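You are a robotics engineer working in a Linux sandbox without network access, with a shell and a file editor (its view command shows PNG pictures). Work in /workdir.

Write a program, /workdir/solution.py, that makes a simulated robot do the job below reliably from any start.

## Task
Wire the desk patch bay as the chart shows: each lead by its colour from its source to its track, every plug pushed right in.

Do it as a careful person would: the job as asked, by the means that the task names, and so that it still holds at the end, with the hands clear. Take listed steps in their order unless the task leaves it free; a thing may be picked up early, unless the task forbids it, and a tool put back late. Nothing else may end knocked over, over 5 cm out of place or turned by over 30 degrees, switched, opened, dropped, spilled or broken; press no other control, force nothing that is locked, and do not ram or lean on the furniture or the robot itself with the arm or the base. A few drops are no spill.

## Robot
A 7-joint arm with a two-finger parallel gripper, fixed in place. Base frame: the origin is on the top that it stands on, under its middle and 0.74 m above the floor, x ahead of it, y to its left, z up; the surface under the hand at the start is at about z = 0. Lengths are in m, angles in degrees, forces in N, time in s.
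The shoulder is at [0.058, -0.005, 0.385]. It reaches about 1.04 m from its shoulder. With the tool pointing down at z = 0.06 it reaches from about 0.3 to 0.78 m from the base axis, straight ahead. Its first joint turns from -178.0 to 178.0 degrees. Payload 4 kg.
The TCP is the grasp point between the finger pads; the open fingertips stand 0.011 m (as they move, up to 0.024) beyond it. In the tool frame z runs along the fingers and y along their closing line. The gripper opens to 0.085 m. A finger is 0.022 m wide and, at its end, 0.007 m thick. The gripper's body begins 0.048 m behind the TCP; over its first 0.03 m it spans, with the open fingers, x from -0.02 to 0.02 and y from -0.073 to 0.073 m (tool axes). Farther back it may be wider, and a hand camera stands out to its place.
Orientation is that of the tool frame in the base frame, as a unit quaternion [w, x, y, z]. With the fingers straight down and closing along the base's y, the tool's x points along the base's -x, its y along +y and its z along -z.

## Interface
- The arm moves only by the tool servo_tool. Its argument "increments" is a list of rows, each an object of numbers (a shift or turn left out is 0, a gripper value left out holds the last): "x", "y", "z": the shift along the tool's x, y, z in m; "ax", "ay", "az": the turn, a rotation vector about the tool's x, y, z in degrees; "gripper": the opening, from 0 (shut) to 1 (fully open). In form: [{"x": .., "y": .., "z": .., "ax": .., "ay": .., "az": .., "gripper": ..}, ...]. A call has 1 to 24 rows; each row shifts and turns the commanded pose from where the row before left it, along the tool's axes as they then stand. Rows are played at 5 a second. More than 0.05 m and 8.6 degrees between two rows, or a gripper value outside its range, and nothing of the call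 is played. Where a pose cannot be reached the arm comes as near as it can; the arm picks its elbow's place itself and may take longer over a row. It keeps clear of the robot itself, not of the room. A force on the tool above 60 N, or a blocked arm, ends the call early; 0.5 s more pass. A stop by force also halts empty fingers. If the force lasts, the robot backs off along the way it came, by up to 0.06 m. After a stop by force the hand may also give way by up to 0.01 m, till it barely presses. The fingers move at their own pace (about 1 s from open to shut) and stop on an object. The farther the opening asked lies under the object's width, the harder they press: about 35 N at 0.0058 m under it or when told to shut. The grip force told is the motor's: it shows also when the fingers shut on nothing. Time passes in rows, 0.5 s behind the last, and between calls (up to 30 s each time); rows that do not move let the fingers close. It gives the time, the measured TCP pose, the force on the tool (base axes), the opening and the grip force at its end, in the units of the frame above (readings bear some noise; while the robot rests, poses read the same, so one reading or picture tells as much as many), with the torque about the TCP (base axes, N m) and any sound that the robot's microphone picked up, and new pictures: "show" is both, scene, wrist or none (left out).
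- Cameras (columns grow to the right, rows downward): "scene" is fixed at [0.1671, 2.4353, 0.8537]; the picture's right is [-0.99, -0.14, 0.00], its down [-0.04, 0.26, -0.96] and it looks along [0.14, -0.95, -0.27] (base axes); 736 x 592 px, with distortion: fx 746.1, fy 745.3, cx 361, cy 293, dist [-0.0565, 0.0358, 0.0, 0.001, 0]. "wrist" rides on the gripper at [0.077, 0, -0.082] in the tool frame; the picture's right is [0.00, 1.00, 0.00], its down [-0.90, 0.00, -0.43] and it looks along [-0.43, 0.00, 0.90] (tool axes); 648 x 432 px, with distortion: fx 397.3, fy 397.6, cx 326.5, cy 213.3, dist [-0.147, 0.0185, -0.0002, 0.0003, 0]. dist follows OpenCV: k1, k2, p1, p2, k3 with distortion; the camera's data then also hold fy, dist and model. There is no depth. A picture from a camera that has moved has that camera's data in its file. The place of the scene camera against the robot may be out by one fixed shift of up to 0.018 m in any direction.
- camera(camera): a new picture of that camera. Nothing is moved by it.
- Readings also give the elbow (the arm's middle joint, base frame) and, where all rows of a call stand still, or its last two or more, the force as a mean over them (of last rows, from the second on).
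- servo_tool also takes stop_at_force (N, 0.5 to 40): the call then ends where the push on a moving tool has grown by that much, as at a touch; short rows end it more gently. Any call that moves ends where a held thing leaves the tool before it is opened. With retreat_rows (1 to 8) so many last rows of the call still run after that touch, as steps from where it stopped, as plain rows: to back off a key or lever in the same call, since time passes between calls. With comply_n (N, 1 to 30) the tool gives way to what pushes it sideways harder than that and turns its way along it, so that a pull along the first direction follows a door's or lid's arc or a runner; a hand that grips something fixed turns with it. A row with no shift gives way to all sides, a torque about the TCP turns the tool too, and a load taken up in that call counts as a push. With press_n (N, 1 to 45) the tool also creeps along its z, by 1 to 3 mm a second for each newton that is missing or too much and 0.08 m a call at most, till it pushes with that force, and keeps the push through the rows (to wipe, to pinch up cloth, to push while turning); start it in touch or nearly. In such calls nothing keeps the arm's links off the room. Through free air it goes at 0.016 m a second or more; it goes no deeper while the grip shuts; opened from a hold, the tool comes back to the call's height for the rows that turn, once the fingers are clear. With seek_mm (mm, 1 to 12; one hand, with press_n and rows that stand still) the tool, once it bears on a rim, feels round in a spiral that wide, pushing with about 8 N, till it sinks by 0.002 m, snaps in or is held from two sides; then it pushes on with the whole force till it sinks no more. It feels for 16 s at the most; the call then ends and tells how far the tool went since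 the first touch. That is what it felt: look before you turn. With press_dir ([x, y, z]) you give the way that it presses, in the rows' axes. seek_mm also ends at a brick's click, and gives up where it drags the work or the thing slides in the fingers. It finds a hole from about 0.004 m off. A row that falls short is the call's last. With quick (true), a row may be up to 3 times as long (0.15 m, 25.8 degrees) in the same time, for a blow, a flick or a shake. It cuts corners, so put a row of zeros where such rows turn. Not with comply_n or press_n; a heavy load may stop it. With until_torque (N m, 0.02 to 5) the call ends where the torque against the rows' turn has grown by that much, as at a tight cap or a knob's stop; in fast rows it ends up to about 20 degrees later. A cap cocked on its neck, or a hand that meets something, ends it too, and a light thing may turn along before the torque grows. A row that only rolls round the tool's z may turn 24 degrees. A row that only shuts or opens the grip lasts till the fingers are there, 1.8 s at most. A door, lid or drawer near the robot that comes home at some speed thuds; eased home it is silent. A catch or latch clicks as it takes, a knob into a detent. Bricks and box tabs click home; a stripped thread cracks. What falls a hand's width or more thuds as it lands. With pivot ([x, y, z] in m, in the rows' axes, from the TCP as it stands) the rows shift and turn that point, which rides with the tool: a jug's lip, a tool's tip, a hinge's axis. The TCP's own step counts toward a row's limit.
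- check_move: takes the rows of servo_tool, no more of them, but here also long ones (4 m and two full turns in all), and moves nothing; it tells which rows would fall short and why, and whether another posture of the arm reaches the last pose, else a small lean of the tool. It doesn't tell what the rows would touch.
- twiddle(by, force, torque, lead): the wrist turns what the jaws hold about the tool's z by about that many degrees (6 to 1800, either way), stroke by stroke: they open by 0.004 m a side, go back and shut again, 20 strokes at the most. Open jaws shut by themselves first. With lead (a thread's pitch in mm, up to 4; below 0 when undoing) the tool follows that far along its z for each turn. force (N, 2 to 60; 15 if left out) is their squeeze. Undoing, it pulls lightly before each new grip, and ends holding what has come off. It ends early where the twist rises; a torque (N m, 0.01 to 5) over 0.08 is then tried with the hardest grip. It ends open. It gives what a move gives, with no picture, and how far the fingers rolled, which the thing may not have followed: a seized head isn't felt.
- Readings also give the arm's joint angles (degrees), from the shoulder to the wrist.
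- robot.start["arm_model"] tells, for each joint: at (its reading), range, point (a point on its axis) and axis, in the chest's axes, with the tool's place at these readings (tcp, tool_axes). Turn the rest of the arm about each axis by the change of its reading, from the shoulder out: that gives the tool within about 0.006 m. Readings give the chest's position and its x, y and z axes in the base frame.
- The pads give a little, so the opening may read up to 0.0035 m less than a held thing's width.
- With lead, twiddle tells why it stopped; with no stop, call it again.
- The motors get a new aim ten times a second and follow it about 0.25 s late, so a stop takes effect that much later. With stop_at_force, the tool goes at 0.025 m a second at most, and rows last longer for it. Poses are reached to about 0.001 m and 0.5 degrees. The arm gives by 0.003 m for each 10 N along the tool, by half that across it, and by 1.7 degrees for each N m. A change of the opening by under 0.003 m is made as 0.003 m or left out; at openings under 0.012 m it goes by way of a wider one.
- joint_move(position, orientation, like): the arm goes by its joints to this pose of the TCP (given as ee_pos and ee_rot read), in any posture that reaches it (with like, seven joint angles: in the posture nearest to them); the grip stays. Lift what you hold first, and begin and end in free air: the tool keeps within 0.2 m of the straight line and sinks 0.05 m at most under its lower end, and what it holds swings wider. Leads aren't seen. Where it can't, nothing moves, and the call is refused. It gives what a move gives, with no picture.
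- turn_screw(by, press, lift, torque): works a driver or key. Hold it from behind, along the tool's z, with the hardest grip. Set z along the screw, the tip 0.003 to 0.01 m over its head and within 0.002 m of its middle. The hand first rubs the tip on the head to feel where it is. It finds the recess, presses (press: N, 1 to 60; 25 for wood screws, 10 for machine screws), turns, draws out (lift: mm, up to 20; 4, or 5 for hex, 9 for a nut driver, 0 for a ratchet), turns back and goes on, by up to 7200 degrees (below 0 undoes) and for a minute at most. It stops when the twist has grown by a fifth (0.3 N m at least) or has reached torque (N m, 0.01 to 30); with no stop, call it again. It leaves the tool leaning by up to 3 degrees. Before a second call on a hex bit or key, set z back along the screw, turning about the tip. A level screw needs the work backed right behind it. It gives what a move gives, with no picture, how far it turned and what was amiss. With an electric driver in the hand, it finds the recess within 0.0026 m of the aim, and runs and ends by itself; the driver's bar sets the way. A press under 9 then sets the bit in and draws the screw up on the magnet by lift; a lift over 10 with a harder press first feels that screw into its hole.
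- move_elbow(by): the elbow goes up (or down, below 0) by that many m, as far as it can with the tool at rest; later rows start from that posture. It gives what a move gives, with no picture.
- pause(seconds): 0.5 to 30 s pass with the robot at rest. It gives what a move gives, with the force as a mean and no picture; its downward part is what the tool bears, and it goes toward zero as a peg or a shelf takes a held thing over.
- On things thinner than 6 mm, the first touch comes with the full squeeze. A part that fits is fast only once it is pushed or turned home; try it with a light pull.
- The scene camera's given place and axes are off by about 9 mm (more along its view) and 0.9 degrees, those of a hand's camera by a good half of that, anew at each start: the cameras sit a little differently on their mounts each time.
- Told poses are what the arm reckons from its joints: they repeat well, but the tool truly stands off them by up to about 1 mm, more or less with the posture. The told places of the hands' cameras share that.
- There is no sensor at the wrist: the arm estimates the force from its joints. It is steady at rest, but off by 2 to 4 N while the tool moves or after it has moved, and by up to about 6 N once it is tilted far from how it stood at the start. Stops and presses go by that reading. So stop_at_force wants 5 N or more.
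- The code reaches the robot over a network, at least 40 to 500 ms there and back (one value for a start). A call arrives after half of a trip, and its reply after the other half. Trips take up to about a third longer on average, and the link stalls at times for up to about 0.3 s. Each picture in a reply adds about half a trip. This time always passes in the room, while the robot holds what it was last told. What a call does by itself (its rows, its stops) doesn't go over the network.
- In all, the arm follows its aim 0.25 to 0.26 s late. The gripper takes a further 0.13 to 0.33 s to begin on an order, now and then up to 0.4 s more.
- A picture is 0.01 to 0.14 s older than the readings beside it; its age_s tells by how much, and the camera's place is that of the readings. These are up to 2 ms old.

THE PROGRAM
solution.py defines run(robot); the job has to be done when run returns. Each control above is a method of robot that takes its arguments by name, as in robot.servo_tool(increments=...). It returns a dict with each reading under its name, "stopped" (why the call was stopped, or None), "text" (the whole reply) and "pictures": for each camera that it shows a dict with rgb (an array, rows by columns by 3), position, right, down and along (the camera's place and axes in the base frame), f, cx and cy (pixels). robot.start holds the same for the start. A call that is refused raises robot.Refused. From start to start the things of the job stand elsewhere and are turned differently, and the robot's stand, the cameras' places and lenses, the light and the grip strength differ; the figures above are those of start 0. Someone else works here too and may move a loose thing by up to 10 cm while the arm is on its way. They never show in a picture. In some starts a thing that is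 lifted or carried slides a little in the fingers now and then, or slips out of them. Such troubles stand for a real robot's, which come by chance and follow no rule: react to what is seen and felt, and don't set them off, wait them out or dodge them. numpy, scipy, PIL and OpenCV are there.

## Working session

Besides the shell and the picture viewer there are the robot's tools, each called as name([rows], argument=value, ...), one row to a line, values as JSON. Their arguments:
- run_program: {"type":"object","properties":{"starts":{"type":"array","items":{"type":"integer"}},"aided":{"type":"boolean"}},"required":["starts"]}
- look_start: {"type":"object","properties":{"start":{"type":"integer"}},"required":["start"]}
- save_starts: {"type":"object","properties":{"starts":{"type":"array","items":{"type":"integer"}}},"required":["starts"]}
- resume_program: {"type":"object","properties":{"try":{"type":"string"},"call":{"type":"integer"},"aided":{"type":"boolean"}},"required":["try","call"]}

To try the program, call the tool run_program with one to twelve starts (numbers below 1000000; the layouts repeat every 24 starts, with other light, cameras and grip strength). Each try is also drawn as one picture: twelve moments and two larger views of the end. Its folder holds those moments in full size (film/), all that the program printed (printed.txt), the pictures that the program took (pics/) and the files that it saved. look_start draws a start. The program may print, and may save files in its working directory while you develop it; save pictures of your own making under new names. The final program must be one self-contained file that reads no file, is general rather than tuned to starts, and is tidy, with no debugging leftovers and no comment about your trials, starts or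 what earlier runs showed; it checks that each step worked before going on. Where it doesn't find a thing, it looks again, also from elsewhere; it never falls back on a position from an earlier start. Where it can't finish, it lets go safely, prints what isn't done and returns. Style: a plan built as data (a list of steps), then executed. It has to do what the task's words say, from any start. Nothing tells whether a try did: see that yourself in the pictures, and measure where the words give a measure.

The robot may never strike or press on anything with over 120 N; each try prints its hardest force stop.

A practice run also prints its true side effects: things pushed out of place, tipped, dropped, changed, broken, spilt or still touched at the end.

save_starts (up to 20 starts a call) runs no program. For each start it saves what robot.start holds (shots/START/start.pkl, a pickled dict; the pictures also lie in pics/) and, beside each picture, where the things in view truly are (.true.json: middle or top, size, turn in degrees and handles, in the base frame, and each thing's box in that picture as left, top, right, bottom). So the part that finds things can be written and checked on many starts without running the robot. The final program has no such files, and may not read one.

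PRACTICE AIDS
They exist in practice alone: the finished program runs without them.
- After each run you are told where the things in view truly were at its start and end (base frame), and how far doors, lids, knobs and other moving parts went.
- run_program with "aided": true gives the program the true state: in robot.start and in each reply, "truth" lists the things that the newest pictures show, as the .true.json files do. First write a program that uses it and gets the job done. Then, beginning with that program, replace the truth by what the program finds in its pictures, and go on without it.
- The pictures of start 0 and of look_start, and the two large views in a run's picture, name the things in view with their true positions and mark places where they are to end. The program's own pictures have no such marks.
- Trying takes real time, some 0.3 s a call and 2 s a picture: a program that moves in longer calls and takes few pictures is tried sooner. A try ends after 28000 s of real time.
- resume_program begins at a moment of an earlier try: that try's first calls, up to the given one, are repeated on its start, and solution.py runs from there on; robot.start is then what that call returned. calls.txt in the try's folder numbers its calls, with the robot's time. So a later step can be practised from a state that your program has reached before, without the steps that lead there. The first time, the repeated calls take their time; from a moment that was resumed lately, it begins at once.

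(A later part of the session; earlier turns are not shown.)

```bash
cd /workdir && cat src/b_arm.py src/g_room.py
```

```text
# ---------------------------------------------------------------- the robot

FULL_GAP = 0.085
PAD_HALF = 0.011
PAD_END = 0.025


class Halted(Exception):
    """A step did not work; it may be tried again."""


def hand_boxes(gap):
    """The hand's shape in the tool frame at an opening, the two pads first."""
    g = gap / 2
    end = PAD_END - 0.057 * (1 - np.sqrt(1 - ((g - 0.006) / 0.057) ** 2))
    back = end - PAD_END
    sides = [((-PAD_HALF, g, end - 0.037), (PAD_HALF, g + 0.007, end)),
             ((-0.009, g + 0.007, end - 0.04), (0.009, g + 0.013, end - 0.006)),
             ((-0.015, g, back - 0.036), (0.015, g + 0.031, back - 0.013)),
             ((-0.019, g, -0.078), (0.019, 0.062 + g / 4, back - 0.036))]
    boxes = [Box(np.multiply(low, (1, s, 1)), np.multiply(high, (1, s, 1)))
             for low, high in sides for s in (1, -1)]
    camera = Pose((0.08, 0, -0.092), turn((0, 1, 0), -25.5))
    return boxes + [Box((-0.019, -0.043, -0.1), (0.019, 0.043, -0.048)),
                    Box((-0.056, -0.018, -0.121), (-0.03, 0.018, -0.082)),
                    Box((-0.016, -0.022, -0.021), (0.016, 0.022, 0.019), camera),
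                    Box((-0.06, -0.008, -0.005), (0, 0.008, 0.005), camera),
                    Box((0.03, -0.05, -0.166), (0.079, 0.05, -0.141)),
                    Box((-0.038, -0.026, -0.26), (0.038, 0.026, -0.1)),
                    Box((-0.026, -0.038, -0.26), (0.026, 0.038, -0.1)),
                    Box((-0.046, -0.046, -0.355), (0.046, 0.046, -0.26))]


class Joints:
    """A close model of the arm: a ball joint, an elbow and another ball joint."""

    SWIVELS = np.arange(-60.0, 61.0, 10.0)

    def __init__(self, start):
        model = start["arm_model"]
        points = np.array(model["point"]) + start["chest position"]
        tcp = np.array(model["tcp"]) + start["chest position"]
        self.shoulder = np.append(points[0, :2], points[1, 2])
        self.upper, self.lower, self.hand = (
            np.linalg.norm(a - b) for a, b in
            ((points[3], points[1]), (points[5], points[3]), (tcp, points[5])))
        self.low, self.high = np.array(model["range"], float).T
        self.at, self.axes, self.points = np.array(model["at"], float), unit(model["axis"]), points
        self.tool = Pose(tcp, np.transpose(model["tool_axes"]))

    def slack(self, q):
        return np.minimum(q - self.low, self.high - q)

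    def line(self, first, last, step):
        """Postures from one to another, at most step degrees apart."""
        count = int(np.abs(last - first).max() // step) + 2
        return np.clip(np.linspace(first, last, count), self.low + 1, self.high - 1)

    def chain(self, q):
        """At these joint angles: the tool's pose, the elbow's height, and how each joint moves them."""
        spins = Rotation.from_rotvec(self.axes * (q - self.at)[:, None], degrees=True).as_matrix()
        links = [Pose(point - spin @ point, spin) for point, spin in zip(self.points, spins)]
        links = list(itertools.accumulate(links, Pose.__matmul__))
        tool, (p, R) = links[-1] @ self.tool, stacked(links)
        ways, points = np.einsum("nij,knj->kni", R, [self.axes, self.points])
        points += p
        effect = np.hstack([np.cross(ways, tool.p - points) / self.hand, ways]).T
        lift = np.cross(ways, points[3] - points)[:, 2] * (np.arange(7) < 3)
        return tool, points[3, 2], effect, lift

    def step(self, q, pose, urge=0.0):
        """Joint angles nearer to a pose, clear of their ends, and by urge with a higher elbow."""
        tool, _, effect, lift = self.chain(q)
        spin = Rotation.from_matrix(pose.R @ tool.R.T).as_rotvec()
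        miss = np.append((pose.p - tool.p) / self.hand, spin)
        inverse = effect.T @ np.linalg.inv(effect @ effect.T + 1e-3 * np.eye(6))
        ends = np.sign((self.low + self.high) / 2 - q) * np.maximum(30 - self.slack(q), 0)
        drift = ends * (0.1 + urge / 2) + lift * urge * 120
        return q + np.degrees(inverse @ miss) + drift - inverse @ effect @ drift, np.linalg.norm(miss)

    def relaxed(self, q):
        """The posture with the elbow raised if it has sunk to one side, and by how much."""
        pose, height, *_ = self.chain(q)
        better = q
        for _ in range(15):
            better = self.step(better, pose, 1.0)[0]
        gain = self.chain(better)[1] - height
        return (better, gain) if gain > 0.015 else (q, 0.0)

    def leg(self, q, poses):
        """How many steps of a path may be made before the posture is seen to again."""
        motion = np.cumsum([a.angle_to(b) + 150 * np.linalg.norm(a.p - b.p)
                            for a, b in zip(poses, poses[1:])])
        return int(np.clip(np.sum(motion < min(self.slack(q)[[4, 6]].min() + 20, 110)), 3, 24))

    def can_track(self, q, path):
        """Whether the joints, moving as little as they can, follow a path from a posture."""
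        poses = along_path(path, 0.03, 7)
        while len(poses) > 1:
            q = self.relaxed(q)[0]
            count = self.leg(q, poses)
            for pose in poses[1:count + 1]:
                q, miss = self.step(self.step(q, pose)[0], pose)
                if miss > 0.04 or self.slack(q).min() < 3 or q[3] < 19:
                    return False
            poses = poses[count:]
        return True

    def solve(self, p, R):
        """Joint angles by pose, elbow swivel and wrist flip, and the reach to spare by pose."""
        span = p - self.hand * R[:, :, 2] - self.shoulder
        length = np.linalg.norm(span, axis=1)
        spare = self.upper + self.lower - length
        line = unit(span)
        length = np.clip(length, self.upper - self.lower + 1e-3, self.upper + self.lower - 1e-4)
        ahead = (self.upper ** 2 - self.lower ** 2 + length ** 2) / (2 * length)
        above = unit(UP - line * line[:, 2:])
        swivel = np.radians(self.SWIVELS)[None, :, None]
        aside = above[:, None] * np.cos(swivel) + np.cross(line, above)[:, None] * np.sin(swivel)
        elbow = (line * ahead[:, None])[:, None] + aside * np.sqrt(
            self.upper ** 2 - ahead ** 2)[:, None, None]
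        upper, lower = unit(elbow), unit((line * length[:, None])[:, None] - elbow)
        hinge = unit(np.cross(upper, lower))
        lean = np.where(np.sum(flat(upper) * np.cross(hinge, UP), -1) < 0, -1.0, 1.0)
        q1 = bearing(upper * lean[..., None])
        q2 = lean * between(upper, UP)
        pivot = heading(q1 + 90)
        q3 = np.degrees(np.arctan2(np.sum(np.cross(hinge, pivot) * upper, -1),
                                   np.sum(hinge * pivot, -1)))
        forearm = np.stack([np.cross(hinge, lower), hinge, lower], -2)
        wrist = forearm @ (R * [-1.0, -1.0, 1.0])[:, None]
        q5 = -np.degrees(np.arctan2(wrist[..., 1, 2], wrist[..., 0, 2]))
        q6 = np.degrees(np.arccos(np.clip(wrist[..., 2, 2], -1, 1)))
        q7 = -np.degrees(np.arctan2(wrist[..., 2, 1], -wrist[..., 2, 0]))
        arm = [q1, q2, q3, between(upper, lower)]
        return np.stack([np.stack(arm + [q5, q6, q7], -1),
                         np.stack(arm + [wrap(q5 + 180), -q6, wrap(q7 + 180)], -1)], 2), spare

    def ease(self, p, R):
        """How comfortably each pose is reached, in degrees to spare; below zero it is not."""
        q, spare = self.solve(p, R)
        slack = self.slack(q)[..., 0, [1, 3, 5]].min(-1)
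        slack = (slack - np.maximum(np.abs(self.SWIVELS) - 30, 0) / 3).max(1)
        return np.min([slack - 3, (spare - 0.012) * 1000, self.forward(q) - 6], 0)

    def forward(self, q):
        """By pose: how far the upper arm leans toward the hand. Past upright the shoulder winds up."""
        return q[:, len(self.SWIVELS) // 2, 0, 1]

    def costs(self, p, R):
        """The joint angles and their cost, by pose, swivel and flip; 100 or more is out of reach."""
        q, spare = self.solve(p, R)
        slack = self.slack(q)
        stretch = (np.maximum(1 - spare / 0.06, 0) ** 2 + np.maximum(1.5 - self.forward(q) / 12, 0) ** 2
                   + 100.0 * ((spare < 0.012) | (self.forward(q) < 3)))
        return q, (np.sum(np.maximum(1 - slack / [40, 20, 40, 15, 60, 20, 60], 0) ** 2, -1)
                   + (self.SWIVELS[:, None] / 60) ** 2 + stretch[:, None, None]
                   + np.maximum(1 - np.abs(q[..., 5]) / 20, 0) ** 2 + 100.0 * (slack.min(-1) < 3))

    def strain(self, p, R, flipped=None):
        """By pose: the cost of its best posture, with a little more for a flip of the wrist."""
        cost = self.costs(p, R)[1].min(1)
        if flipped is not None:
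            cost[:, int(not flipped)] += 1.0
        return cost.min(1)

    def postures(self, path):
        """Yields postures at a path's first pose from which the joints can follow it."""
        q, cost = self.costs(*stacked(path[:1]))
        q, cost, kinds = q.reshape(-1, 7), (cost + [0.0, 1.0]).ravel(), set()
        for k in np.argsort(cost)[:np.sum(cost < 100)]:
            kind = (q[k, 5] > 0, q[k, 6] > 0)
            if kind not in kinds:
                kinds.add(kind)
                if self.can_track(q[k], path):
                    yield q[k]

    def manage(self, path):
        return next(self.postures(path), None) is not None


class Arm:
    """Moves the tool by poses in the base frame, and takes the hand camera's pictures."""

    def __init__(self, robot):
        self.robot = robot
        self.note(robot.start)
        self.joints = Joints(robot.start)
        self.lens = Lens(robot.start["pictures"]["wrist"], self.pose)

    def note(self, reply):
        w, x, y, z = reply["ee_rot"]
        self.pose = Pose(reply["ee_pos"], Rotation.from_quat([x, y, z, w]).as_matrix())
        self.gap = reply["finger_gap"]
        self.force = np.array(reply["wrist_force"], float)
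        self.angles = np.array(reply["joint angles"], float)
        return reply

    @staticmethod
    def rows(poses):
        rows = []
        for a, b in zip(poses, poses[1:]):
            step = a.inverse() @ b
            values = [*step.p, *Rotation.from_matrix(step.R).as_rotvec(degrees=True)]
            rows.append(dict(zip(("x", "y", "z", "ax", "ay", "az"), map(float, values))))
        return rows

    def servo(self, rows, **options):
        return self.note(self.robot.servo_tool(increments=rows, **options))

    def follow(self, path, step=0.04, angle=8.0):
        """Goes through the poses with the elbow kept up; False if the arm falls short of them."""
        poses = along_path([self.pose, *path], step, angle)
        far, misses = len(poses) > 8, 0
        while len(poses) > 1 and misses < 3:
            rise = self.joints.relaxed(self.angles)[1] if far else 0.0
            if rise:
                self.note(self.robot.move_elbow(by=float(rise)))
            count = self.joints.leg(self.angles, poses)
            leg = poses[:count + 1]
            stopped = self.servo(self.rows(leg))["stopped"]
            if stopped:
                raise Halted(f"a move was stopped: {stopped}")
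            apart = [np.linalg.norm(self.pose.p - pose.p) / 0.015 + self.pose.angle_to(pose) / 5 for pose in leg]
            if apart[-1] < 1.5:
                poses = poses[count:]
            else:
                misses += 1
                poses = along_path([self.pose, *poses[min(np.argmin(apart) + 1, len(poses) - 1):]], step, angle)
        return misses < 3

    def move(self, path, **options):
        if not self.follow(path, **options):
            raise Halted("the arm fell short of its way")

    def shift(self, by, step=0.01, **options):
        """Shifts the commanded pose, which under load is not the measured one."""
        return self.servo(self.rows(along_path([self.pose, self.pose + by], step, 8))[:24], **options)

    def can_follow(self, path):
        if not self.joints.can_track(self.angles, [self.pose, *path]):
            return False
        poses = along_path([self.pose, *path], 0.5, 90)
        while len(poses) > 25:
            detours = [a.angle_to(b) + 200 * np.linalg.norm(a.p - b.p) for a, b in zip(poses, poses[2:])]
            del poses[1 + int(np.argmin(detours))]
        return "robot's body" not in self.robot.check_move(increments=self.rows(poses))["text"]

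    def swing(self, posture):
        """Goes by the joints to a posture, in legs that keep close to the straight way there."""
        for q in self.joints.line(self.angles, posture, 50)[1:]:
            pose = self.joints.chain(q)[0]
            x, y, z, w = Rotation.from_matrix(pose.R).as_quat().tolist()
            try:
                self.note(self.robot.joint_move(position=pose.p.tolist(), orientation=[w, x, y, z],
                                                like=q.tolist()))
            except self.robot.Refused:
                continue
        return np.abs(self.angles - posture).max() < 45

    def open_to(self, gap):
        return self.servo([{"gripper": float(np.clip(gap / FULL_GAP, 0, 1))}])

    def look(self, wait=1):
        reply = self.servo([{"x": 0.0}] * wait, show="wrist")
        return View(self.lens, reply["pictures"]["wrist"], self.pose, self.gap)

    def aimed(self, eye, target, up):
        """The tool's pose that puts the camera at eye, on target, with up at the picture's top."""
        down, left, along = axes(np.subtract(target, eye), -np.asarray(up, float)).T
        return Pose(eye, np.column_stack([-left, down, along])) @ self.lens.mount.inverse()


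# ---------------------------------------------------------------- free room and routes

PLATE = Box((-0.15, -0.22, 0.065), (0.12, 0.22, 0.1))
DANGLE = 0.33
PEG = np.outer([0.0, 0.009, 0.018, 0.028, 0.038], UP)


class Room:
    """What the hand has to keep clear of: solids, standing plugs, and the cables between them."""

    def __init__(self, arm):
        self.arm = arm
        shoulder = arm.joints.shoulder
        self.solids = {"plate": PLATE,
                       "column": Box(flat(shoulder) - [0.05, 0.05, 0], shoulder + [0.05, 0.05, 0.06])}
        self.pegs, self.cords, self.tethers = {}, {}, {}
        self.shapes = {}
        self.front = np.zeros(3)
        self.perch = flat(shoulder) + unit(flat(arm.pose.p - shoulder)) * 0.46

    def add_bay(self, bay):
        self.solids.update(bay_solids(bay))
        foot, self.front = flat(self.arm.joints.shoulder), -bay.R[:, 1]
        self.perch = foot + unit(flat(bay.out((-0.1 * np.sign(bay.into(foot)[0]), -0.25, 0.0))) - foot) * 0.46

    def leads(self):
        return [*self.pegs.values(), *self.cords.values(), *self.tethers.values()]

    def shape(self, gap):
        """The hand's boxes, and points on the outlines of its fingers and of the rest."""
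        key = round(gap, 3)
        if key not in self.shapes:
            boxes = hand_boxes(key)
            self.shapes[key] = boxes, [np.concatenate([box.edges(0.012) for box in part])
                                       for part in (boxes[:4], boxes[4:])]
        return self.shapes[key]

    def clearance(self, p, R, gap):
        """By pose: the room round the fingers (the table left out), and round the rest of the hand."""
        result = []
        for k, outline in enumerate(self.shape(gap)[1]):
            points = outline @ R.transpose(0, 2, 1) + p[:, None]
            least = points[..., 2].min(1) if k else np.full(len(p), 1.0)
            for solid in self.solids.values():
                least = np.minimum(least, solid.distance(points).min(1))
            result.append(least)
        if "chart" in self.solids:
            joints = self.arm.joints
            wrist = p - joints.hand * R[:, :, 2]
            forearm = wrist + np.multiply.outer((0.0, 0.08, 0.16), unit(joints.shoulder + UP * 0.2 - wrist))
            result[1] = np.minimum(result[1], self.solids["chart"].distance(forearm).min(0) - 0.065)
        return result

    def distances(self, p, R, gap, things):
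        """By pose and by point of these things: its distance from the hand."""
        points = np.concatenate([[UP * 9.0], *things])
        local = (points - p[:, None]) @ R
        return np.min([box.distance(local) for box in self.shape(gap)[0]], 0)

    def brush(self, p, R, gap):
        """By pose: how much the hand is in the way of the cables."""
        return np.sqrt(ramp(self.distances(p, R, gap, self.cords.values()), 0.015, -0.01).sum(1) + 1) - 1

    def passable(self, path, gap, hang):
        """Whether a path is within easy reach and free."""
        p, R = stacked(along_path(path, 0.025, 8))
        ease = self.arm.joints.ease(p, R)
        return ease.min() >= min(0.0, ease[0] - 2, ease[-1] - 2) and self.free(p, R, gap, hang)

    def free(self, p, R, gap, hang):
        """Whether the hand, and what hangs so far below it, keep their distance at these poses."""
        rooms = [(np.minimum(np.minimum(*self.clearance(p, R, gap)), p[:, 2] - PAD_END), 0.025),
                 (self.distances(p, R, gap, self.leads()).min(1), 0.035)]
        if hang:
            below = p[:, None] - UP * np.linspace(0.05, hang - 0.03, 10)[:, None]
            near = cKDTree(np.concatenate([[UP * 9.0], *self.leads()])).query(below)[0]
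            rooms += [(near.min(1), 0.09), (self.solids["bay"].distance(below).min(1), 0.06),
                      (self.solids["column"].distance(below).min(1), 0.09)]
        return all(room.min() >= min(margin, room[0] - 0.004, room[-1] - 0.004) for room, margin in rooms)

    def eased(self, path):
        """The path with the hand leaning in or out where the arm would not reach it well."""
        joints, leans = self.arm.joints, np.arange(-40, 41, 10)
        options = [Pose(pose.p, turn(np.cross(UP, pose.p - joints.shoulder), lean) @ pose.R)
                   for pose in path for lean in leans]
        cost = joints.strain(*stacked(options)).reshape(len(path), -1) + np.abs(leans) / 20
        return [options[k * len(leans) + best] for k, best in enumerate(cost.argmin(1))]

    def raised(self, pose, height, hang=0.0):
        """The pose lifted to a height, and drawn in or out to where the arm reaches it well.

        With a dangling lead the hand also comes upright, as far as the wrist allows.
        """
        joints = self.arm.joints
        pose = pose + UP * max(height - pose.p[2], 0.0)
        if hang:
            down = unit(unit(flat(pose.p - joints.shoulder)) * 0.55 * ramp(height, 0.42, 0.6) - UP)
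            pose = Pose(pose.p, turn(np.cross(pose.R[:, 2], down), between(pose.R[:, 2], down)) @ pose.R)
        wrist = pose.p - joints.hand * pose.R[:, 2] - joints.shoulder
        near, far = (np.sqrt(max(r ** 2 - wrist[2] ** 2, 0.03)) for r in (0.36, 0.69))
        near = max(near, 0.1 + np.sqrt(max(joints.lower ** 2 - (joints.upper - wrist[2]) ** 2, 0.0)))
        out = np.linalg.norm(wrist[:2])
        pose = pose + unit(flat(wrist)) * (np.clip(out, near, far) - out)
        return pose if joints.ease(*stacked([pose]))[0] > 2 else self.eased([pose])[0]

    def arc(self, start, goal, long_way):
        """Poses from start to goal that carry the wrist round the robot and turn the hand evenly."""
        joints = self.arm.joints

        def parts(pose):
            wrist = pose.p - joints.hand * pose.R[:, 2] - joints.shoulder
            R = turn(UP, -bearing(wrist)) @ pose.R
            tilt = unit(np.cross(-UP, R[:, 2])) * between(-UP, R[:, 2])
            yaw = bearing(Rotation.from_rotvec(-tilt, degrees=True).apply(R[:, 0]))
            return np.array([bearing(wrist), yaw, *tilt, np.linalg.norm(wrist[:2]), wrist[2]])

        first = parts(start)
        change = parts(goal) - first
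        change[:2] = wrap(change[:2])
        change[1] -= 360 * np.sign(change[1]) * long_way
        count = max(int(np.abs(change[:5]).max() // 30) + 1, 4)
        poses = []
        for v in first + np.arange(1, count + 1)[:, None] / count * change:
            R = (turn(UP, v[0]) @ Rotation.from_rotvec(v[2:5], degrees=True).as_matrix()
                 @ axes(-UP, heading(v[1])))
            wrist = joints.shoulder + heading(v[0]) * v[5] + UP * v[6]
            poses.append(Pose(wrist + joints.hand * R[:, 2], R))
        return poses

    def routes(self, start, goal, gap, hang):
        """Yields free paths from start to goal, the lowest and most direct first."""
        shapes = [(height, 0.0, 0.0) for height in (0.0, 0.16, 0.3, 0.42)]
        if hang:
            shapes = [(hang + extra, bow, hang) for extra in (0.04, 0.11, 0.18) for bow in (0.0, 0.08, 0.16)]
            shapes += [(hang + extra, 0.08, 0.0) for extra in (0.18, 0.11, 0.04)]
        for (height, bow, below), long_way in itertools.product(shapes, (False, True)):
            a, b = (self.raised(q, height, hang) if height else q for q in (start, goal))
            arc = self.arc(a, b, long_way)
            arc = [pose + self.front * bow * np.sin(np.pi * (k + 1) / len(arc)) for k, pose in enumerate(arc)]
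            if self.passable([start, a, *arc, goal], gap, below):
                yield long_way, [a, *arc, goal]

    def best_routes(self, start, goal, gap, hang):
        """Yields a few of the routes, those that turn the hand the long way round last."""
        later, count = [], 0
        for long_way, route in self.routes(start, goal, gap, hang):
            count += not long_way
            if long_way:
                later.append(route)
            elif count <= 3:
                yield route
            if count >= 3 and len(later) >= 3:
                break
        yield from later[:3]

    def drive(self, goal, then, hang):
        """Goes to goal without a change of posture, if the poses in then can follow."""
        arm = self.arm
        for _ in range(2):
            route = next((route for route in self.best_routes(arm.pose, goal, arm.gap, hang)
                          if arm.can_follow([*route, *then])), None)
            if route is None:
                break
            if arm.follow(route, step=0.025 if hang else 0.045):
                return True
        return False

    def perched(self, pose):
        """The pose in free air where the arm may swing to another posture, turned like this one."""
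        turned = bearing(self.perch - self.arm.joints.shoulder) - bearing(pose.p - self.arm.joints.shoulder)
        return Pose(self.perch + UP * 0.45, axes(-UP, heading(bearing(pose.R[:, 1]) + 90 + turned)))

    def travel(self, goal, then=(), hang=0.0):
        """Goes to goal in a posture from which the poses in then can be followed.

        hang is the length of what dangles from the hand.
        """
        if self.drive(goal, then, hang):
            return True
        perch = self.perched(goal)
        postures = (posture for route in self.best_routes(perch, goal, self.arm.gap, hang)
                    for posture in self.arm.joints.postures([perch, *route, *then]))
        return any(self.swing(posture, hang) and self.drive(goal, then, hang)
                   for posture in itertools.islice(postures, 3))

    def swing(self, posture, hang):
        """Lifts the hand and goes by the joints to a posture, if the way there is free."""
        arm, joints = self.arm, self.arm.joints
        if arm.pose.p[2] < 0.4:
            arm.follow([arm.pose + UP * 0.06 * (arm.pose.p[2] < 0.25), self.raised(arm.pose, 0.45, hang)], step=0.03)
        wrist_last = np.append(posture[:4], arm.angles[4:])
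        for stops in ([posture], [wrist_last, posture]):
            legs = zip([arm.angles, *stops], stops)
            p, R = stacked([joints.chain(q)[0] for a, b in legs for q in joints.line(a, b, 5)])
            if p[:, 2].min() > min(p[0, 2] - 0.03, 0.36 if hang else 0.2) and self.free(p, R, arm.gap, 0.0):
                return all(arm.swing(stop) for stop in stops)
        return False

    def onward(self, grip, path):
        """The poses from a grip to the end of a path, with a dangling lead and in one posture."""
        for route in self.best_routes(grip.lifted, path[0], 2 * grip.radius, DANGLE):
            poses = [grip.lifted, *route, *path[1:]]
            if self.arm.joints.manage([grip.before, grip.pose, *poses]):
                return poses
        return None

    def viewpoints(self, target, distances, elevations):
        """Free and reachable tool poses that see target above the fingers, the nearest first."""
        arm = self.arm
        poses = []
        for distance, elevation, side, roll in itertools.product(
                distances, np.radians(elevations), np.arange(0.0, 360.0, 30.0), np.arange(0.0, 360.0, 45.0)):
            way = heading(side) * np.cos(elevation) + UP * np.sin(elevation)
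            eye, up = target + way * distance, turn(way, roll) @ -unit(heading(side) - way * (way @ heading(side)))
            if not any(solid.hides(eye, target + way * 0.02) for solid in self.solids.values()):
                poses.append(arm.aimed(eye, target - up * distance * 0.15, up))
        if not poses:
            return []
        p, R = stacked(poses)
        strain = arm.joints.strain(p, R, arm.angles[5] < 0)
        keep = np.flatnonzero((strain < 3) & (p[:, 2] > 0.08) & (R[:, 2, 2] < -0.4))
        cost = (strain + np.linalg.norm(p - arm.pose.p, axis=1) / 0.5
                + [pose.angle_to(arm.pose) / 120 for pose in poses])
        keep = keep[np.argsort(cost[keep])][:250]
        if len(keep):
            room = np.minimum(np.minimum(*self.clearance(p[keep], R[keep], arm.gap)),
                              self.distances(p[keep], R[keep], arm.gap, self.leads()).min(1))
            keep = keep[room > 0.04]
        return [poses[k] for k in keep]
```

```bash
cd /workdir && cat src/a_geom.py src/e_sight.py
```

```text
"""Wires the desk patch bay as its chart shows, with the hand camera alone."""
import itertools
from collections import namedtuple
from functools import partial

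import cv2
import numpy as np
from scipy import ndimage
from scipy.optimize import least_squares, linear_sum_assignment
from scipy.spatial import cKDTree
from scipy.spatial.transform import Rotation

UP = np.array([0.0, 0.0, 1.0])


# ---------------------------------------------------------------- geometry

def unit(v):
    v = np.asarray(v, float)
    return v / np.maximum(np.linalg.norm(v, axis=-1, keepdims=True), 1e-12)


def flat(v):
    return np.asarray(v, float) * [1.0, 1.0, 0.0]


def heading(degrees):
    a = np.radians(degrees)
    return np.stack([np.cos(a), np.sin(a), np.zeros_like(a)], -1)


def bearing(v):
    return np.degrees(np.arctan2(v[..., 1], v[..., 0]))


def wrap(degrees):
    return (degrees + 180.0) % 360.0 - 180.0


def between(a, b):
    return np.degrees(np.arccos(np.clip(np.sum(unit(a) * unit(b), -1), -1.0, 1.0)))


def turn(axis, degrees):
    return Rotation.from_rotvec(unit(axis) * np.radians(degrees)).as_matrix()


def axes(z, x_hint):
    """Rotation matrices with the given z and with x as near to x_hint as it can be."""
    z = unit(z)
    x = unit(x_hint - z * np.sum(z * x_hint, -1, keepdims=True))
    z = np.broadcast_to(z, x.shape)
    return np.stack([x, np.cross(z, x), z], -1)


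class Pose:
    """A place p and axes R (as columns) in the base frame."""

    def __init__(self, p, R):
        self.p, self.R = np.asarray(p, float), np.asarray(R, float)

    def __matmul__(self, other):
        return Pose(self.p + self.R @ other.p, self.R @ other.R)

    def __add__(self, shift):
        return Pose(self.p + shift, self.R)

    def inverse(self):
        return Pose(-self.R.T @ self.p, self.R.T)

    def out(self, points):
        return np.asarray(points, float) @ self.R.T + self.p

    def into(self, points):
        return (np.asarray(points, float) - self.p) @ self.R

    def angle_to(self, other):
        return np.degrees(np.arccos(np.clip((np.sum(self.R * other.R) - 1) / 2, -1.0, 1.0)))

    def toward(self, other, step, angle):
        """Evenly spaced poses from here (left out) to other, at most step and angle apart."""
        count = int(max(1, np.ceil(np.linalg.norm(other.p - self.p) / step),
                        np.ceil(self.angle_to(other) / angle)))
        parts = np.arange(1, count + 1)[:, None] / count
        spins = Rotation.from_rotvec(parts * Rotation.from_matrix(self.R.T @ other.R).as_rotvec())
        return [Pose(self.p + t * (other.p - self.p), self.R @ r)
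                for t, r in zip(parts, spins.as_matrix())]


def along_path(poses, step, angle):
    """The poses of a path, its first included, filled in to the given spacing."""
    return [poses[0]] + [p for a, b in zip(poses, poses[1:]) for p in a.toward(b, step, angle)]


def stacked(poses):
    return np.array([q.p for q in poses]), np.array([q.R for q in poses])


class Box:
    def __init__(self, low, high, pose=None):
        low, high = np.array(low, float), np.array(high, float)
        self.middle, self.half = (low + high) / 2, np.abs(high - low) / 2
        self.pose = pose or Pose(np.zeros(3), np.eye(3))

    def distance(self, points):
        over = np.abs(self.pose.into(points) - self.middle) - self.half
        return np.linalg.norm(np.maximum(over, 0), axis=-1) + np.minimum(over.max(-1), 0)

    def edges(self, spacing):
        """Points along the twelve edges."""
        ticks = [np.linspace(-1, 1, int(np.ceil(2 * h / spacing)) + 1) for h in self.half]
        grid = np.array(list(itertools.product(*ticks)))
        grid = grid[(np.abs(grid) == 1).sum(1) >= 2]
        return self.pose.out(self.middle + grid * self.half)

    def hides(self, eye, points):
        """Whether the box lies on the way from eye to each of the points."""
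        start = self.pose.into(eye) - self.middle
        way = self.pose.into(points) - self.middle - start
        way = np.where(np.abs(way) < 1e-9, 1e-9, way)
        a, b = (-self.half - start) / way, (self.half - start) / way
        near, far = np.minimum(a, b).max(-1), np.maximum(a, b).min(-1)
        return (near < far) & (far > 0) & (near < 1)


# ---------------------------------------------------------------- pictures

class Lens:
    """The hand camera: its optics, and how it truly sits against its told place."""

    def __init__(self, picture, tool):
        self.focal = np.array([picture["f"], picture.get("fy", picture["f"])], float)
        self.centre = np.array([picture["cx"], picture["cy"]], float)
        self.dist = np.array(picture.get("dist", np.zeros(5)), float)
        self.size = np.array(picture["rgb"].shape[1::-1])
        self.told_mount = tool.inverse() @ self.told(picture)
        self.error = Pose(np.zeros(3), np.eye(3))

    @staticmethod
    def told(picture):
        R = np.column_stack([picture["right"], picture["down"], picture["along"]])
        return Pose(picture["position"], Rotation.from_matrix(R).as_matrix())

    @property
    def mount(self):
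        return self.told_mount @ self.error

    def pixels(self, points):
        """Pixels of points in the camera's frame; those behind or far aside land off the picture."""
        depth = np.maximum(points[..., 2], 1e-4)
        x, y = points[..., 0] / depth, points[..., 1] / depth
        r2 = x * x + y * y
        k1, k2, p1, p2, k3 = self.dist
        gain = 1 + r2 * (k1 + r2 * (k2 + r2 * k3))
        bent = np.stack([x * gain + 2 * p1 * x * y + p2 * (r2 + 2 * x * x),
                         y * gain + p1 * (r2 + 2 * y * y) + 2 * p2 * x * y], -1)
        return np.where(r2[..., None] < 3.0, bent * self.focal + self.centre, -1e3)

    def rays(self, pixels):
        """Directions in the camera's frame, scaled to a depth of one."""
        pixels = np.asarray(pixels, float)
        matrix = np.diag([*self.focal, 1.0])
        matrix[:2, 2] = self.centre
        xy = cv2.undistortPointsIter(pixels.reshape(-1, 1, 2), matrix, self.dist, None, None,
                                     (cv2.TERM_CRITERIA_COUNT, 20, 0)).reshape(pixels.shape)
        return np.concatenate([xy, np.ones_like(xy[..., :1])], -1)

    def holds(self, pixels, border=0):
        return np.all((pixels >= border) & (pixels <= self.size - 1 - border), -1)


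def sample(image, pixels):
    """The image's values at any array of pixels, interpolated."""
    pixels = np.asarray(pixels, np.float32)
    rows = pixels.reshape(-1, pixels.shape[-2] if pixels.ndim > 2 else 1, 2)
    parts = [cv2.remap(image, rows[i:i + 30000], None, cv2.INTER_LINEAR)
             for i in range(0, len(rows), 30000)]
    return np.concatenate(parts).reshape(pixels.shape[:-1] + image.shape[2:])


class View:
    """One picture of the hand camera."""

    def __init__(self, lens, picture, tool, gap):
        self.lens, self.tool, self.gap = lens, tool, gap
        self.told = lens.told(picture)
        self.image = np.array(picture["rgb"], np.uint8)
        self.grey = self.rgb.mean(2)
        self.layers = {}

    @property
    def rgb(self):
        return self.image.astype(np.float32)

    @property
    def camera(self):
        return self.told @ self.lens.error

    def pixels(self, points):
        return self.lens.pixels(self.camera.into(points))

    def rays(self, pixels):
        return self.lens.rays(pixels) @ self.camera.R.T

    def on_level(self, pixels, z):
        eye, rays = self.camera.p, self.rays(pixels)
        return eye + rays * (z - eye[2]) / np.minimum(rays[..., 2:], -1e-3)


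def level_grid(frame, xs, ys, z=0.0):
    """A grid of points in a frame's x-y plane, with rows along y."""
    x, y = np.meshgrid(xs, ys)
    return frame.out(np.stack([x, y, np.full_like(x, z)], -1))


# ---------------------------------------------------------------- plugs and cables in pictures

# Distances along a plug, from the middle of its barrel toward its tip.
TIP, BARREL, BOOT = 0.0485, 0.0145, -0.0245
PLUG_RADIUS, SHAFT_RADIUS, CABLE_RADIUS = 0.0065, 0.0032, 0.0025
SHAFT = 0.03
# How far from a plug's middle the pieces of its cable are.
ALONG_CABLE = np.arange(1, 24) * 0.01 - BOOT
# Points round the barrel of a plug that is home, from its socket's mouth.
STANDING = np.array([heading(degrees) * PLUG_RADIUS + UP * z
                     for degrees in range(0, 360, 45) for z in (0.0, TIP + BARREL - SHAFT)])


class Plug:
    """The middle of a plug's barrel, and the way that its tip points."""

    def __init__(self, middle, way, score=1.0):
        self.middle, self.way, self.score = np.asarray(middle, float), unit(way), score

    def at(self, along):
        return self.middle + np.multiply.outer(along, self.way)

    def moved(self, pose):
        return Plug(pose.out(self.middle), pose.R @ self.way, self.score)


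def ramp(x, low, high):
    return np.clip((x - low) / (high - low), 0.0, 1.0)


def table_grey(views, bay):
    """The table's colour round the bay: the measure for white and for brightness."""
    grid = level_grid(bay, np.arange(-0.4, 0.4, 0.01), np.arange(-0.2, 0.15, 0.01), -BAY_HEIGHT)
    rgb = np.concatenate([sample(view.rgb, view.pixels(grid))[view.lens.holds(view.pixels(grid))]
                          for view in views])
    value = rgb.max(1)
    return np.median(rgb[value > 0.6 * np.percentile(value, 75)], 0).astype(np.float32)


class Sight:
    """Finds plugs and cables by their colour in any number of views."""

    # Spots of a plug's outline, as (along, across).
    INSIDE = list(itertools.product((-0.012, -0.006, 0.0, 0.006, 0.0125), (-0.005, 0.0, 0.005)))
    BESIDE = list(itertools.product((-0.01, 0.0, 0.01), (-0.0083, 0.0083)))
    AHEAD = [(0.0175, -0.003), (0.0175, 0.003), (0.027, -0.005), (0.027, 0.005)]
    ON_BOOT = [(-0.018, -0.0015), (-0.018, 0.0015), (-0.021, 0.0)]
    ON_CABLE = list(itertools.product((-0.029, -0.036), (-0.0025, 0.0, 0.0025)))
    SPOTS = np.array(INSIDE + BESIDE + AHEAD + ON_BOOT + ON_CABLE)
    PARTS = np.cumsum([len(INSIDE), len(BESIDE), len(AHEAD), len(ON_BOOT)])

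    def __init__(self, bay, room, grey):
        self.bay, self.solids, self.pegs, self.grey = bay, room.solids, room.pegs, grey
        self.random = np.random.default_rng(0)
        rise = np.linspace(-1, 1, 160)
        self.ways = heading(np.arange(160) * 137.5) * np.sqrt(1 - rise ** 2)[:, None] + np.outer(rise, UP)

    def shadow(self, view, things):
        """A mask of the pixels that these convex sets of points cover."""
        mask = np.zeros(view.grey.shape, np.uint8)
        for points in things:
            pixels = view.pixels(points)
            pixels = pixels[pixels[:, 0] > -1e3]
            if len(pixels) > 2:
                cv2.fillConvexPoly(mask, cv2.convexHull(np.int32(pixels)), 1)
        return cv2.dilate(mask, np.ones((5, 5), np.uint8))

    def layers(self, view, colour):
        """By pixel, as bytes: how well it has the colour, how dark it is, whether it tells anything."""
        if colour not in view.layers:
            rgb = cv2.GaussianBlur(view.rgb, (0, 0), 0.6) / self.grey
            hue, strength, value = cv2.split(cv2.cvtColor(rgb, cv2.COLOR_RGB2HSV))
            plain = np.float32((strength < 0.2) & (value > 0.5) & (value < 1.45))
            lighter = (value * (cv2.blur(plain, (71, 71)) + 0.02)
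                       / (cv2.blur(plain * value, (71, 71)) + 0.02))
            hidden = [self.solids["chart"].edges(0.03)]
            if colour in HUES:
                tint = (ramp(np.abs(wrap(hue - HUES[colour])), *((14, 8) if HUES[colour] < 90 else (40, 25)))
                        * ramp(strength, *((0.25, 0.65) if HUES[colour] < 90 else (0.18, 0.5))) * ramp(value, 0.04, 0.1))
            elif colour == "white":
                tint = ramp(lighter, 1.1, 1.45) * ramp(strength, 0.35, 0.25)
                hidden += [Box((-0.15, y, 0), (0.15, y + 0.016, 0), self.bay).edges(0.03)
                           for y in (-0.062, 0.046)]
                hidden += list(self.bay.out(SOCKETS.reshape(-1, 1, 3) + RING * heading(np.arange(0.0, 360.0, 45.0))))
            else:
                tint = (ramp(lighter, 1.35, 1.25) * ramp(strength, 0.25, 0.18)
                        * ramp(value, 0.25, 0.4))
            hidden += [view.tool.out(box.edges(0.012)) for box in hand_boxes(view.gap)[:8]]
            hidden += [peg[0] + STANDING for peg in self.pegs.values()]
            valid = 255 - 255 * self.shadow(view, hidden)
            layers = np.dstack([tint, ramp(lighter, 0.75, 0.45), np.ones_like(tint)])
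            view.layers[colour] = np.uint8(layers * valid[..., None])
        return view.layers[colour]

    def read(self, view, colour, points):
        """The layers at points; what the bay hides tells nothing."""
        values = sample(self.layers(view, colour), view.pixels(points)) / np.float32(255)
        return values * ~self.solids["bay"].hides(view.camera.p, points)[..., None]

    def scores(self, views, colour, middles, ways):
        """How well plugs at these places and ways match the views, from 0 to about 1."""
        total, weight = 0.0, 0.15
        for view in views:
            across = np.cross(ways, unit(middles - view.camera.p))
            side_on = ramp(np.linalg.norm(across, axis=1), 0.3, 0.75)
            points = (middles[:, None] + self.SPOTS[:, :1] * ways[:, None]
                      + self.SPOTS[:, 1:] * unit(across)[:, None])
            values = sample(self.layers(view, colour), view.pixels(points)) / np.float32(255)
            inside, beside, ahead, boot, cable = np.split(values, self.PARTS, 1)
            seen = inside[..., 2].mean(1) * ~self.solids["bay"].hides(view.camera.p, middles)
            barrel = inside[..., 0].sum(1) / np.maximum(inside[..., 2].sum(1), 1.0)
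            ends = (boot[..., 1].mean(1) + cable[..., 0].reshape(-1, 2, 3).max(2).mean(1)
                    + 1 - ahead[..., 0].mean(1) - boot[..., 0].mean(1)) / 3
            match = (barrel * (1 - 0.8 * beside[..., 0].mean(1))
                     * (side_on * (0.2 + 0.8 * ends) + (1 - side_on) * 0.6))
            total, weight = total + seen * match, weight + seen
        return total / weight

    def ground(self, points):
        return BAY_HEIGHT * (self.solids["bay"].distance(flat(points) + UP * 0.01) < 0)

    def refine(self, views, colour, plug, lying=False):
        """The best match near a plug, free in space or touching the table."""
        middle, way = plug.middle, plug.way
        for spread in 0.003 * 0.7 ** np.arange(7):
            middles = middle + self.random.normal(0, spread, (250, 3))
            ways = unit(way + self.random.normal(0, spread * 60, (250, 3)))
            if lying:
                slope = np.maximum(-ways[:, 2], 0.0)
                ways[:, 2] = -slope
                middles[:, 2] = np.maximum(PLUG_RADIUS + slope * (TIP - SHAFT), SHAFT_RADIUS + slope * (TIP - 0.003))
            scores = self.scores(views, colour, middles, unit(ways)) + 0.08 * lying * ways[:, 2]
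            best = np.argsort(-scores)[:20]
            middle, way = middles[best].mean(0), unit(ways[best].mean(0))
        return Plug(middle, way, scores[best].mean())

    def settle(self, views, colour, plug):
        """A refined plug, taken to touch the table unless the views say otherwise."""
        free = self.refine(views, colour, plug)
        if free.at(TIP)[2] > 0.03:
            return free
        lying = self.refine(views, colour, free, lying=True)
        level = self.refine(views, colour, Plug(plug.middle, flat(plug.way) + 1e-3), lying=True)
        lying = max(lying, level, key=lambda plug: plug.score)
        return lying if lying.score > 0.8 * free.score + 0.14 * (free.score > 0.7) else free

    def shows(self, view, colour, plug):
        return self.scores([view], colour, plug.middle[None], plug.way[None])[0] > 0.33

    def seeds(self, views, colour):
        """Places in space where the colour is as thick as a barrel."""
        heights = np.arange(PLUG_RADIUS, 0.2, 0.004)
        ball = np.concatenate([np.eye(3), -np.eye(3)]) * 0.004
        seeds = []
        for view in views:
            depth = cv2.distanceTransform(np.uint8(self.layers(view, colour)[..., 0] > 127), cv2.DIST_L2, 5)
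            depth = cv2.GaussianBlur(depth, (0, 0), 1.5)
            peaks = np.argwhere((depth > 1.2) & (depth == ndimage.maximum_filter(depth, 9)))
            for row, column in peaks:
                places = view.on_level([column, row], heights[:, None])
                radius = depth[row, column] * view.camera.into(places)[:, 2] / view.lens.focal[0]
                places = places[(radius > 0.0033) & (radius < 0.009)]
                if len(places):
                    values = sum(self.read(other, colour, places[:, None] + ball).mean(1) for other in views)
                    fill = values[:, 0] / (values[:, 2] + 0.15) - places[:, 2] / 2
                    seeds.append((fill.max(), places[fill.argmax()]))
        kept = []
        for fill, place in sorted(seeds, key=lambda seed: -seed[0]):
            if fill > 0.35 and all(np.linalg.norm(place - other) > 0.007 for other in kept):
                kept.append(place)
        return kept[:40]

    def plugs(self, views, colour, wanted=lambda place: True):
        """The plugs of a colour, the best match first."""
        guesses = []
        for seed in filter(wanted, self.seeds(views, colour)):
            ways = np.repeat(self.ways, 5, 0)
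            middles = seed + ways * np.tile(np.linspace(-0.008, 0.008, 5), len(self.ways))[:, None]
            scores = self.scores(views, colour, middles, ways)
            for along in (TIP, BOOT):
                ends = middles + ways * along
                scores -= 20 * np.maximum(self.ground(ends) - 0.004 - ends[:, 2], 0)
            guesses.append(Plug(middles[scores.argmax()], ways[scores.argmax()], scores.max()))
        found = []
        for guess in sorted(guesses, key=lambda plug: -plug.score)[:8]:
            if all(np.linalg.norm(guess.middle - plug.middle) > 0.012 for plug in found):
                found.append(self.settle(views, colour, guess))
        found = [plug for plug in found if plug.score > 0.42 and wanted(plug.middle)]
        return sorted(found, key=lambda plug: -plug.score)[:2]

    def bare(self, views, points, but=()):
        """Whether the bare table, or one of the leads `but`, shows at points in the latest view."""
        bare = np.zeros(points.shape[:-1], bool)
        for view in views:
            values = self.read(view, "table", points)
            free = values[..., 0] > 0.5
            for colour in but:
                free |= ndimage.maximum_filter(self.read(view, colour, points)[..., 0], 5) > 0.4
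            bare = np.where(values[..., 2] > 0.99, free, bare)
        return bare

    def cable(self, views, colour):
        """Points of a lead above and round the bay, where most of the views agree."""
        found = [np.zeros((0, 3))]
        for view in views:
            rows, columns = np.nonzero(self.layers(view, colour)[::2, ::2, 0] > 180)
            if len(rows):
                rays = unit(view.rays(2.0 * np.column_stack([columns, rows])))
                points = (view.camera.p + rays * np.arange(0.1, 0.6, 0.003)[:, None, None]).reshape(-1, 3)
                inside = Box((-0.33, -0.25, -BAY_HEIGHT), (0.33, 0.22, 0.22), self.bay).distance(points) < 0
                found.append(points[inside & (self.solids["bay"].distance(points) > 0)])
        points = np.concatenate(found)
        if len(points):
            values = np.array([self.read(view, colour, points) for view in views])
            agree = np.sum(values[..., 0] > 0.4, 0)
            points = points[(agree >= 3) & (agree >= np.sum(values[..., 2] > 0.5, 0) - 1)]
        _, first, counts = np.unique(np.floor(points / 0.008), axis=0, return_index=True, return_counts=True)
        return points[first[counts > 2]]

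    def strand(self, views, colour, plug):
        """Pieces of the cable that leaves a plug, as plugs that point toward it; see ALONG_CABLE.

        The score is the number of views that show the piece, less those that speak against it.
        """
        def agreement(points):
            return sum(self.read(view, colour, points) @ (2.0, 0.0, -1.0) for view in views)

        paths, totals = plug.at(BOOT + np.array([[0.01, 0.0]])), np.zeros(1)
        for _ in ALONG_CABLE:
            parents = np.arange(4000) % len(paths)
            ends, ways = paths[parents, -1], unit(paths[parents, -1] - paths[parents, -2])
            bends = self.random.normal(0, 0.28, ends.shape) * self.random.random((len(ends), 1)) ** 0.5
            points = ends + unit(ways + bends) * 0.01
            points[:, 2] = np.maximum(points[:, 2], self.ground(points) + CABLE_RADIUS)
            totals = (totals[parents] + (agreement(points) + agreement((points + ends) / 2)) / (2 * len(views))
                      - 0.5 * np.sum((unit(points - ends) - ways) ** 2, 1) - points[:, 2])
            best = np.argsort(-totals)[:150]
            paths, totals = np.concatenate([paths[parents[best]], points[best, None]], 1), totals[best]
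        points = ndimage.gaussian_filter1d(paths[0], 0.7, axis=0, mode="nearest")
        return [Plug(*piece) for piece in zip(points[2:], -np.gradient(points, axis=0)[2:], agreement(points[2:]))]


def edge_match(view, middles, ways):
    """By plug: how sharply the picture changes at the edges of its barrel, and of its shaft.

    The plugs stand upright in the picture. An edge that runs on beside the tip is not the tip's.
    """
    if "slopes" not in view.layers:
        image = cv2.GaussianBlur(np.log(view.rgb + 12), (0, 0), 0.8)
        slopes = [np.linalg.norm(np.gradient(image, axis=k), axis=2) for k in (0, 1)]
        view.layers["slopes"] = [np.float32(slope / (slope + 0.14)) for slope in slopes]
    level, steep = view.layers["slopes"]
    across = unit(np.cross(ways, middles - view.camera.p))
    frames = np.stack([ways, across, np.cross(ways, across)], 1)

    def sharp(slope, along, radius, degrees=(-90.0, 90.0)):
        spots = [(a, radius * np.sin(d), radius * np.cos(d))
                 for a, d in itertools.product(np.atleast_1d(along), np.radians(degrees))]
        return sample(slope, view.pixels(middles[:, None] + np.array(spots) @ frames)).mean(1)

    arc = np.linspace(-1, 1, 7)
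    barrel = (sharp(level, BOOT, 0.0028, 35 * arc)
              + 3 * sharp(level, (-BARREL, BARREL, TIP - SHAFT), PLUG_RADIUS, 60 * arc)
              + sharp(steep, np.linspace(0.009, 0.018, 7), PLUG_RADIUS))
    tip = (sharp(level, TIP - 0.001, 0.0027, 35 * arc) - 0.7 * sharp(level, TIP - 0.0005, 0.0048)
           + (sharp(steep, TIP - 0.0012, 0.0027) + sharp(steep, TIP - 0.0025, 0.0031)) / 2)
    return barrel, sharp(steep, np.linspace(0.022, 0.044, 7), SHAFT_RADIUS) + tip / 2


def in_hand(view, held, doubt):
    """The plug between the pads, in the tool's frame; doubt tells how far it may be from held."""
    frame = np.array([held.way, np.cross(held.way, [0.0, 1.0, 0.0]), [0.0, 1.0, 0.0]])
    usual = np.array([0.003, 0.002, 0.001, 0.07, 0.03]) * doubt

    def plugs(v):
        return held.middle + v[:, :3] @ frame, unit(held.way + v[:, 3:] @ frame[1:])

    def scores(v):
        middles, ways = plugs(v)
        match = sum(edge_match(view, view.tool.out(middles), ways @ view.tool.R.T))
        return match - np.log1p((v / usual) ** 2).sum(1) / 20

    best = np.array(list(itertools.product(np.arange(-0.02, 0.02, 0.0004), np.arange(-0.008, 0.0081, 0.002),
                                           [0.0], np.arange(-0.4, 0.41, 0.04), [0.0])))
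    random = np.random.default_rng(0)
    for spread in 0.75 ** np.arange(10):
        best = best[np.argsort(-scores(best))[:40]]
        steps = random.normal(0, spread, (600, 5)) * [0.0003, 0.001, 0.0003, 0.02, 0.01]
        best = np.concatenate([best, np.repeat(best, 15, 0) + steps])
    best = best[[scores(best).argmax()]]
    return Plug(*(part[0] for part in plugs(best)), scores(best)[0])


def stands_proud(view, mouth):
    """How far the plug between the fingers stands out of its socket, by a picture from the side."""
    shifts = level_grid(Pose(mouth, axes(np.cross(UP, view.tool.R[:, 1]), UP)),
                        np.arange(-0.003, SHAFT, 0.0002), np.arange(-0.002, 0.0021, 0.0005)).reshape(-1, 3)
    match = edge_match(view, shifts + UP * (TIP - SHAFT), np.tile(-UP, (len(shifts), 1)))[0]
    return shifts[match.argmax(), 2] - mouth[2]
```

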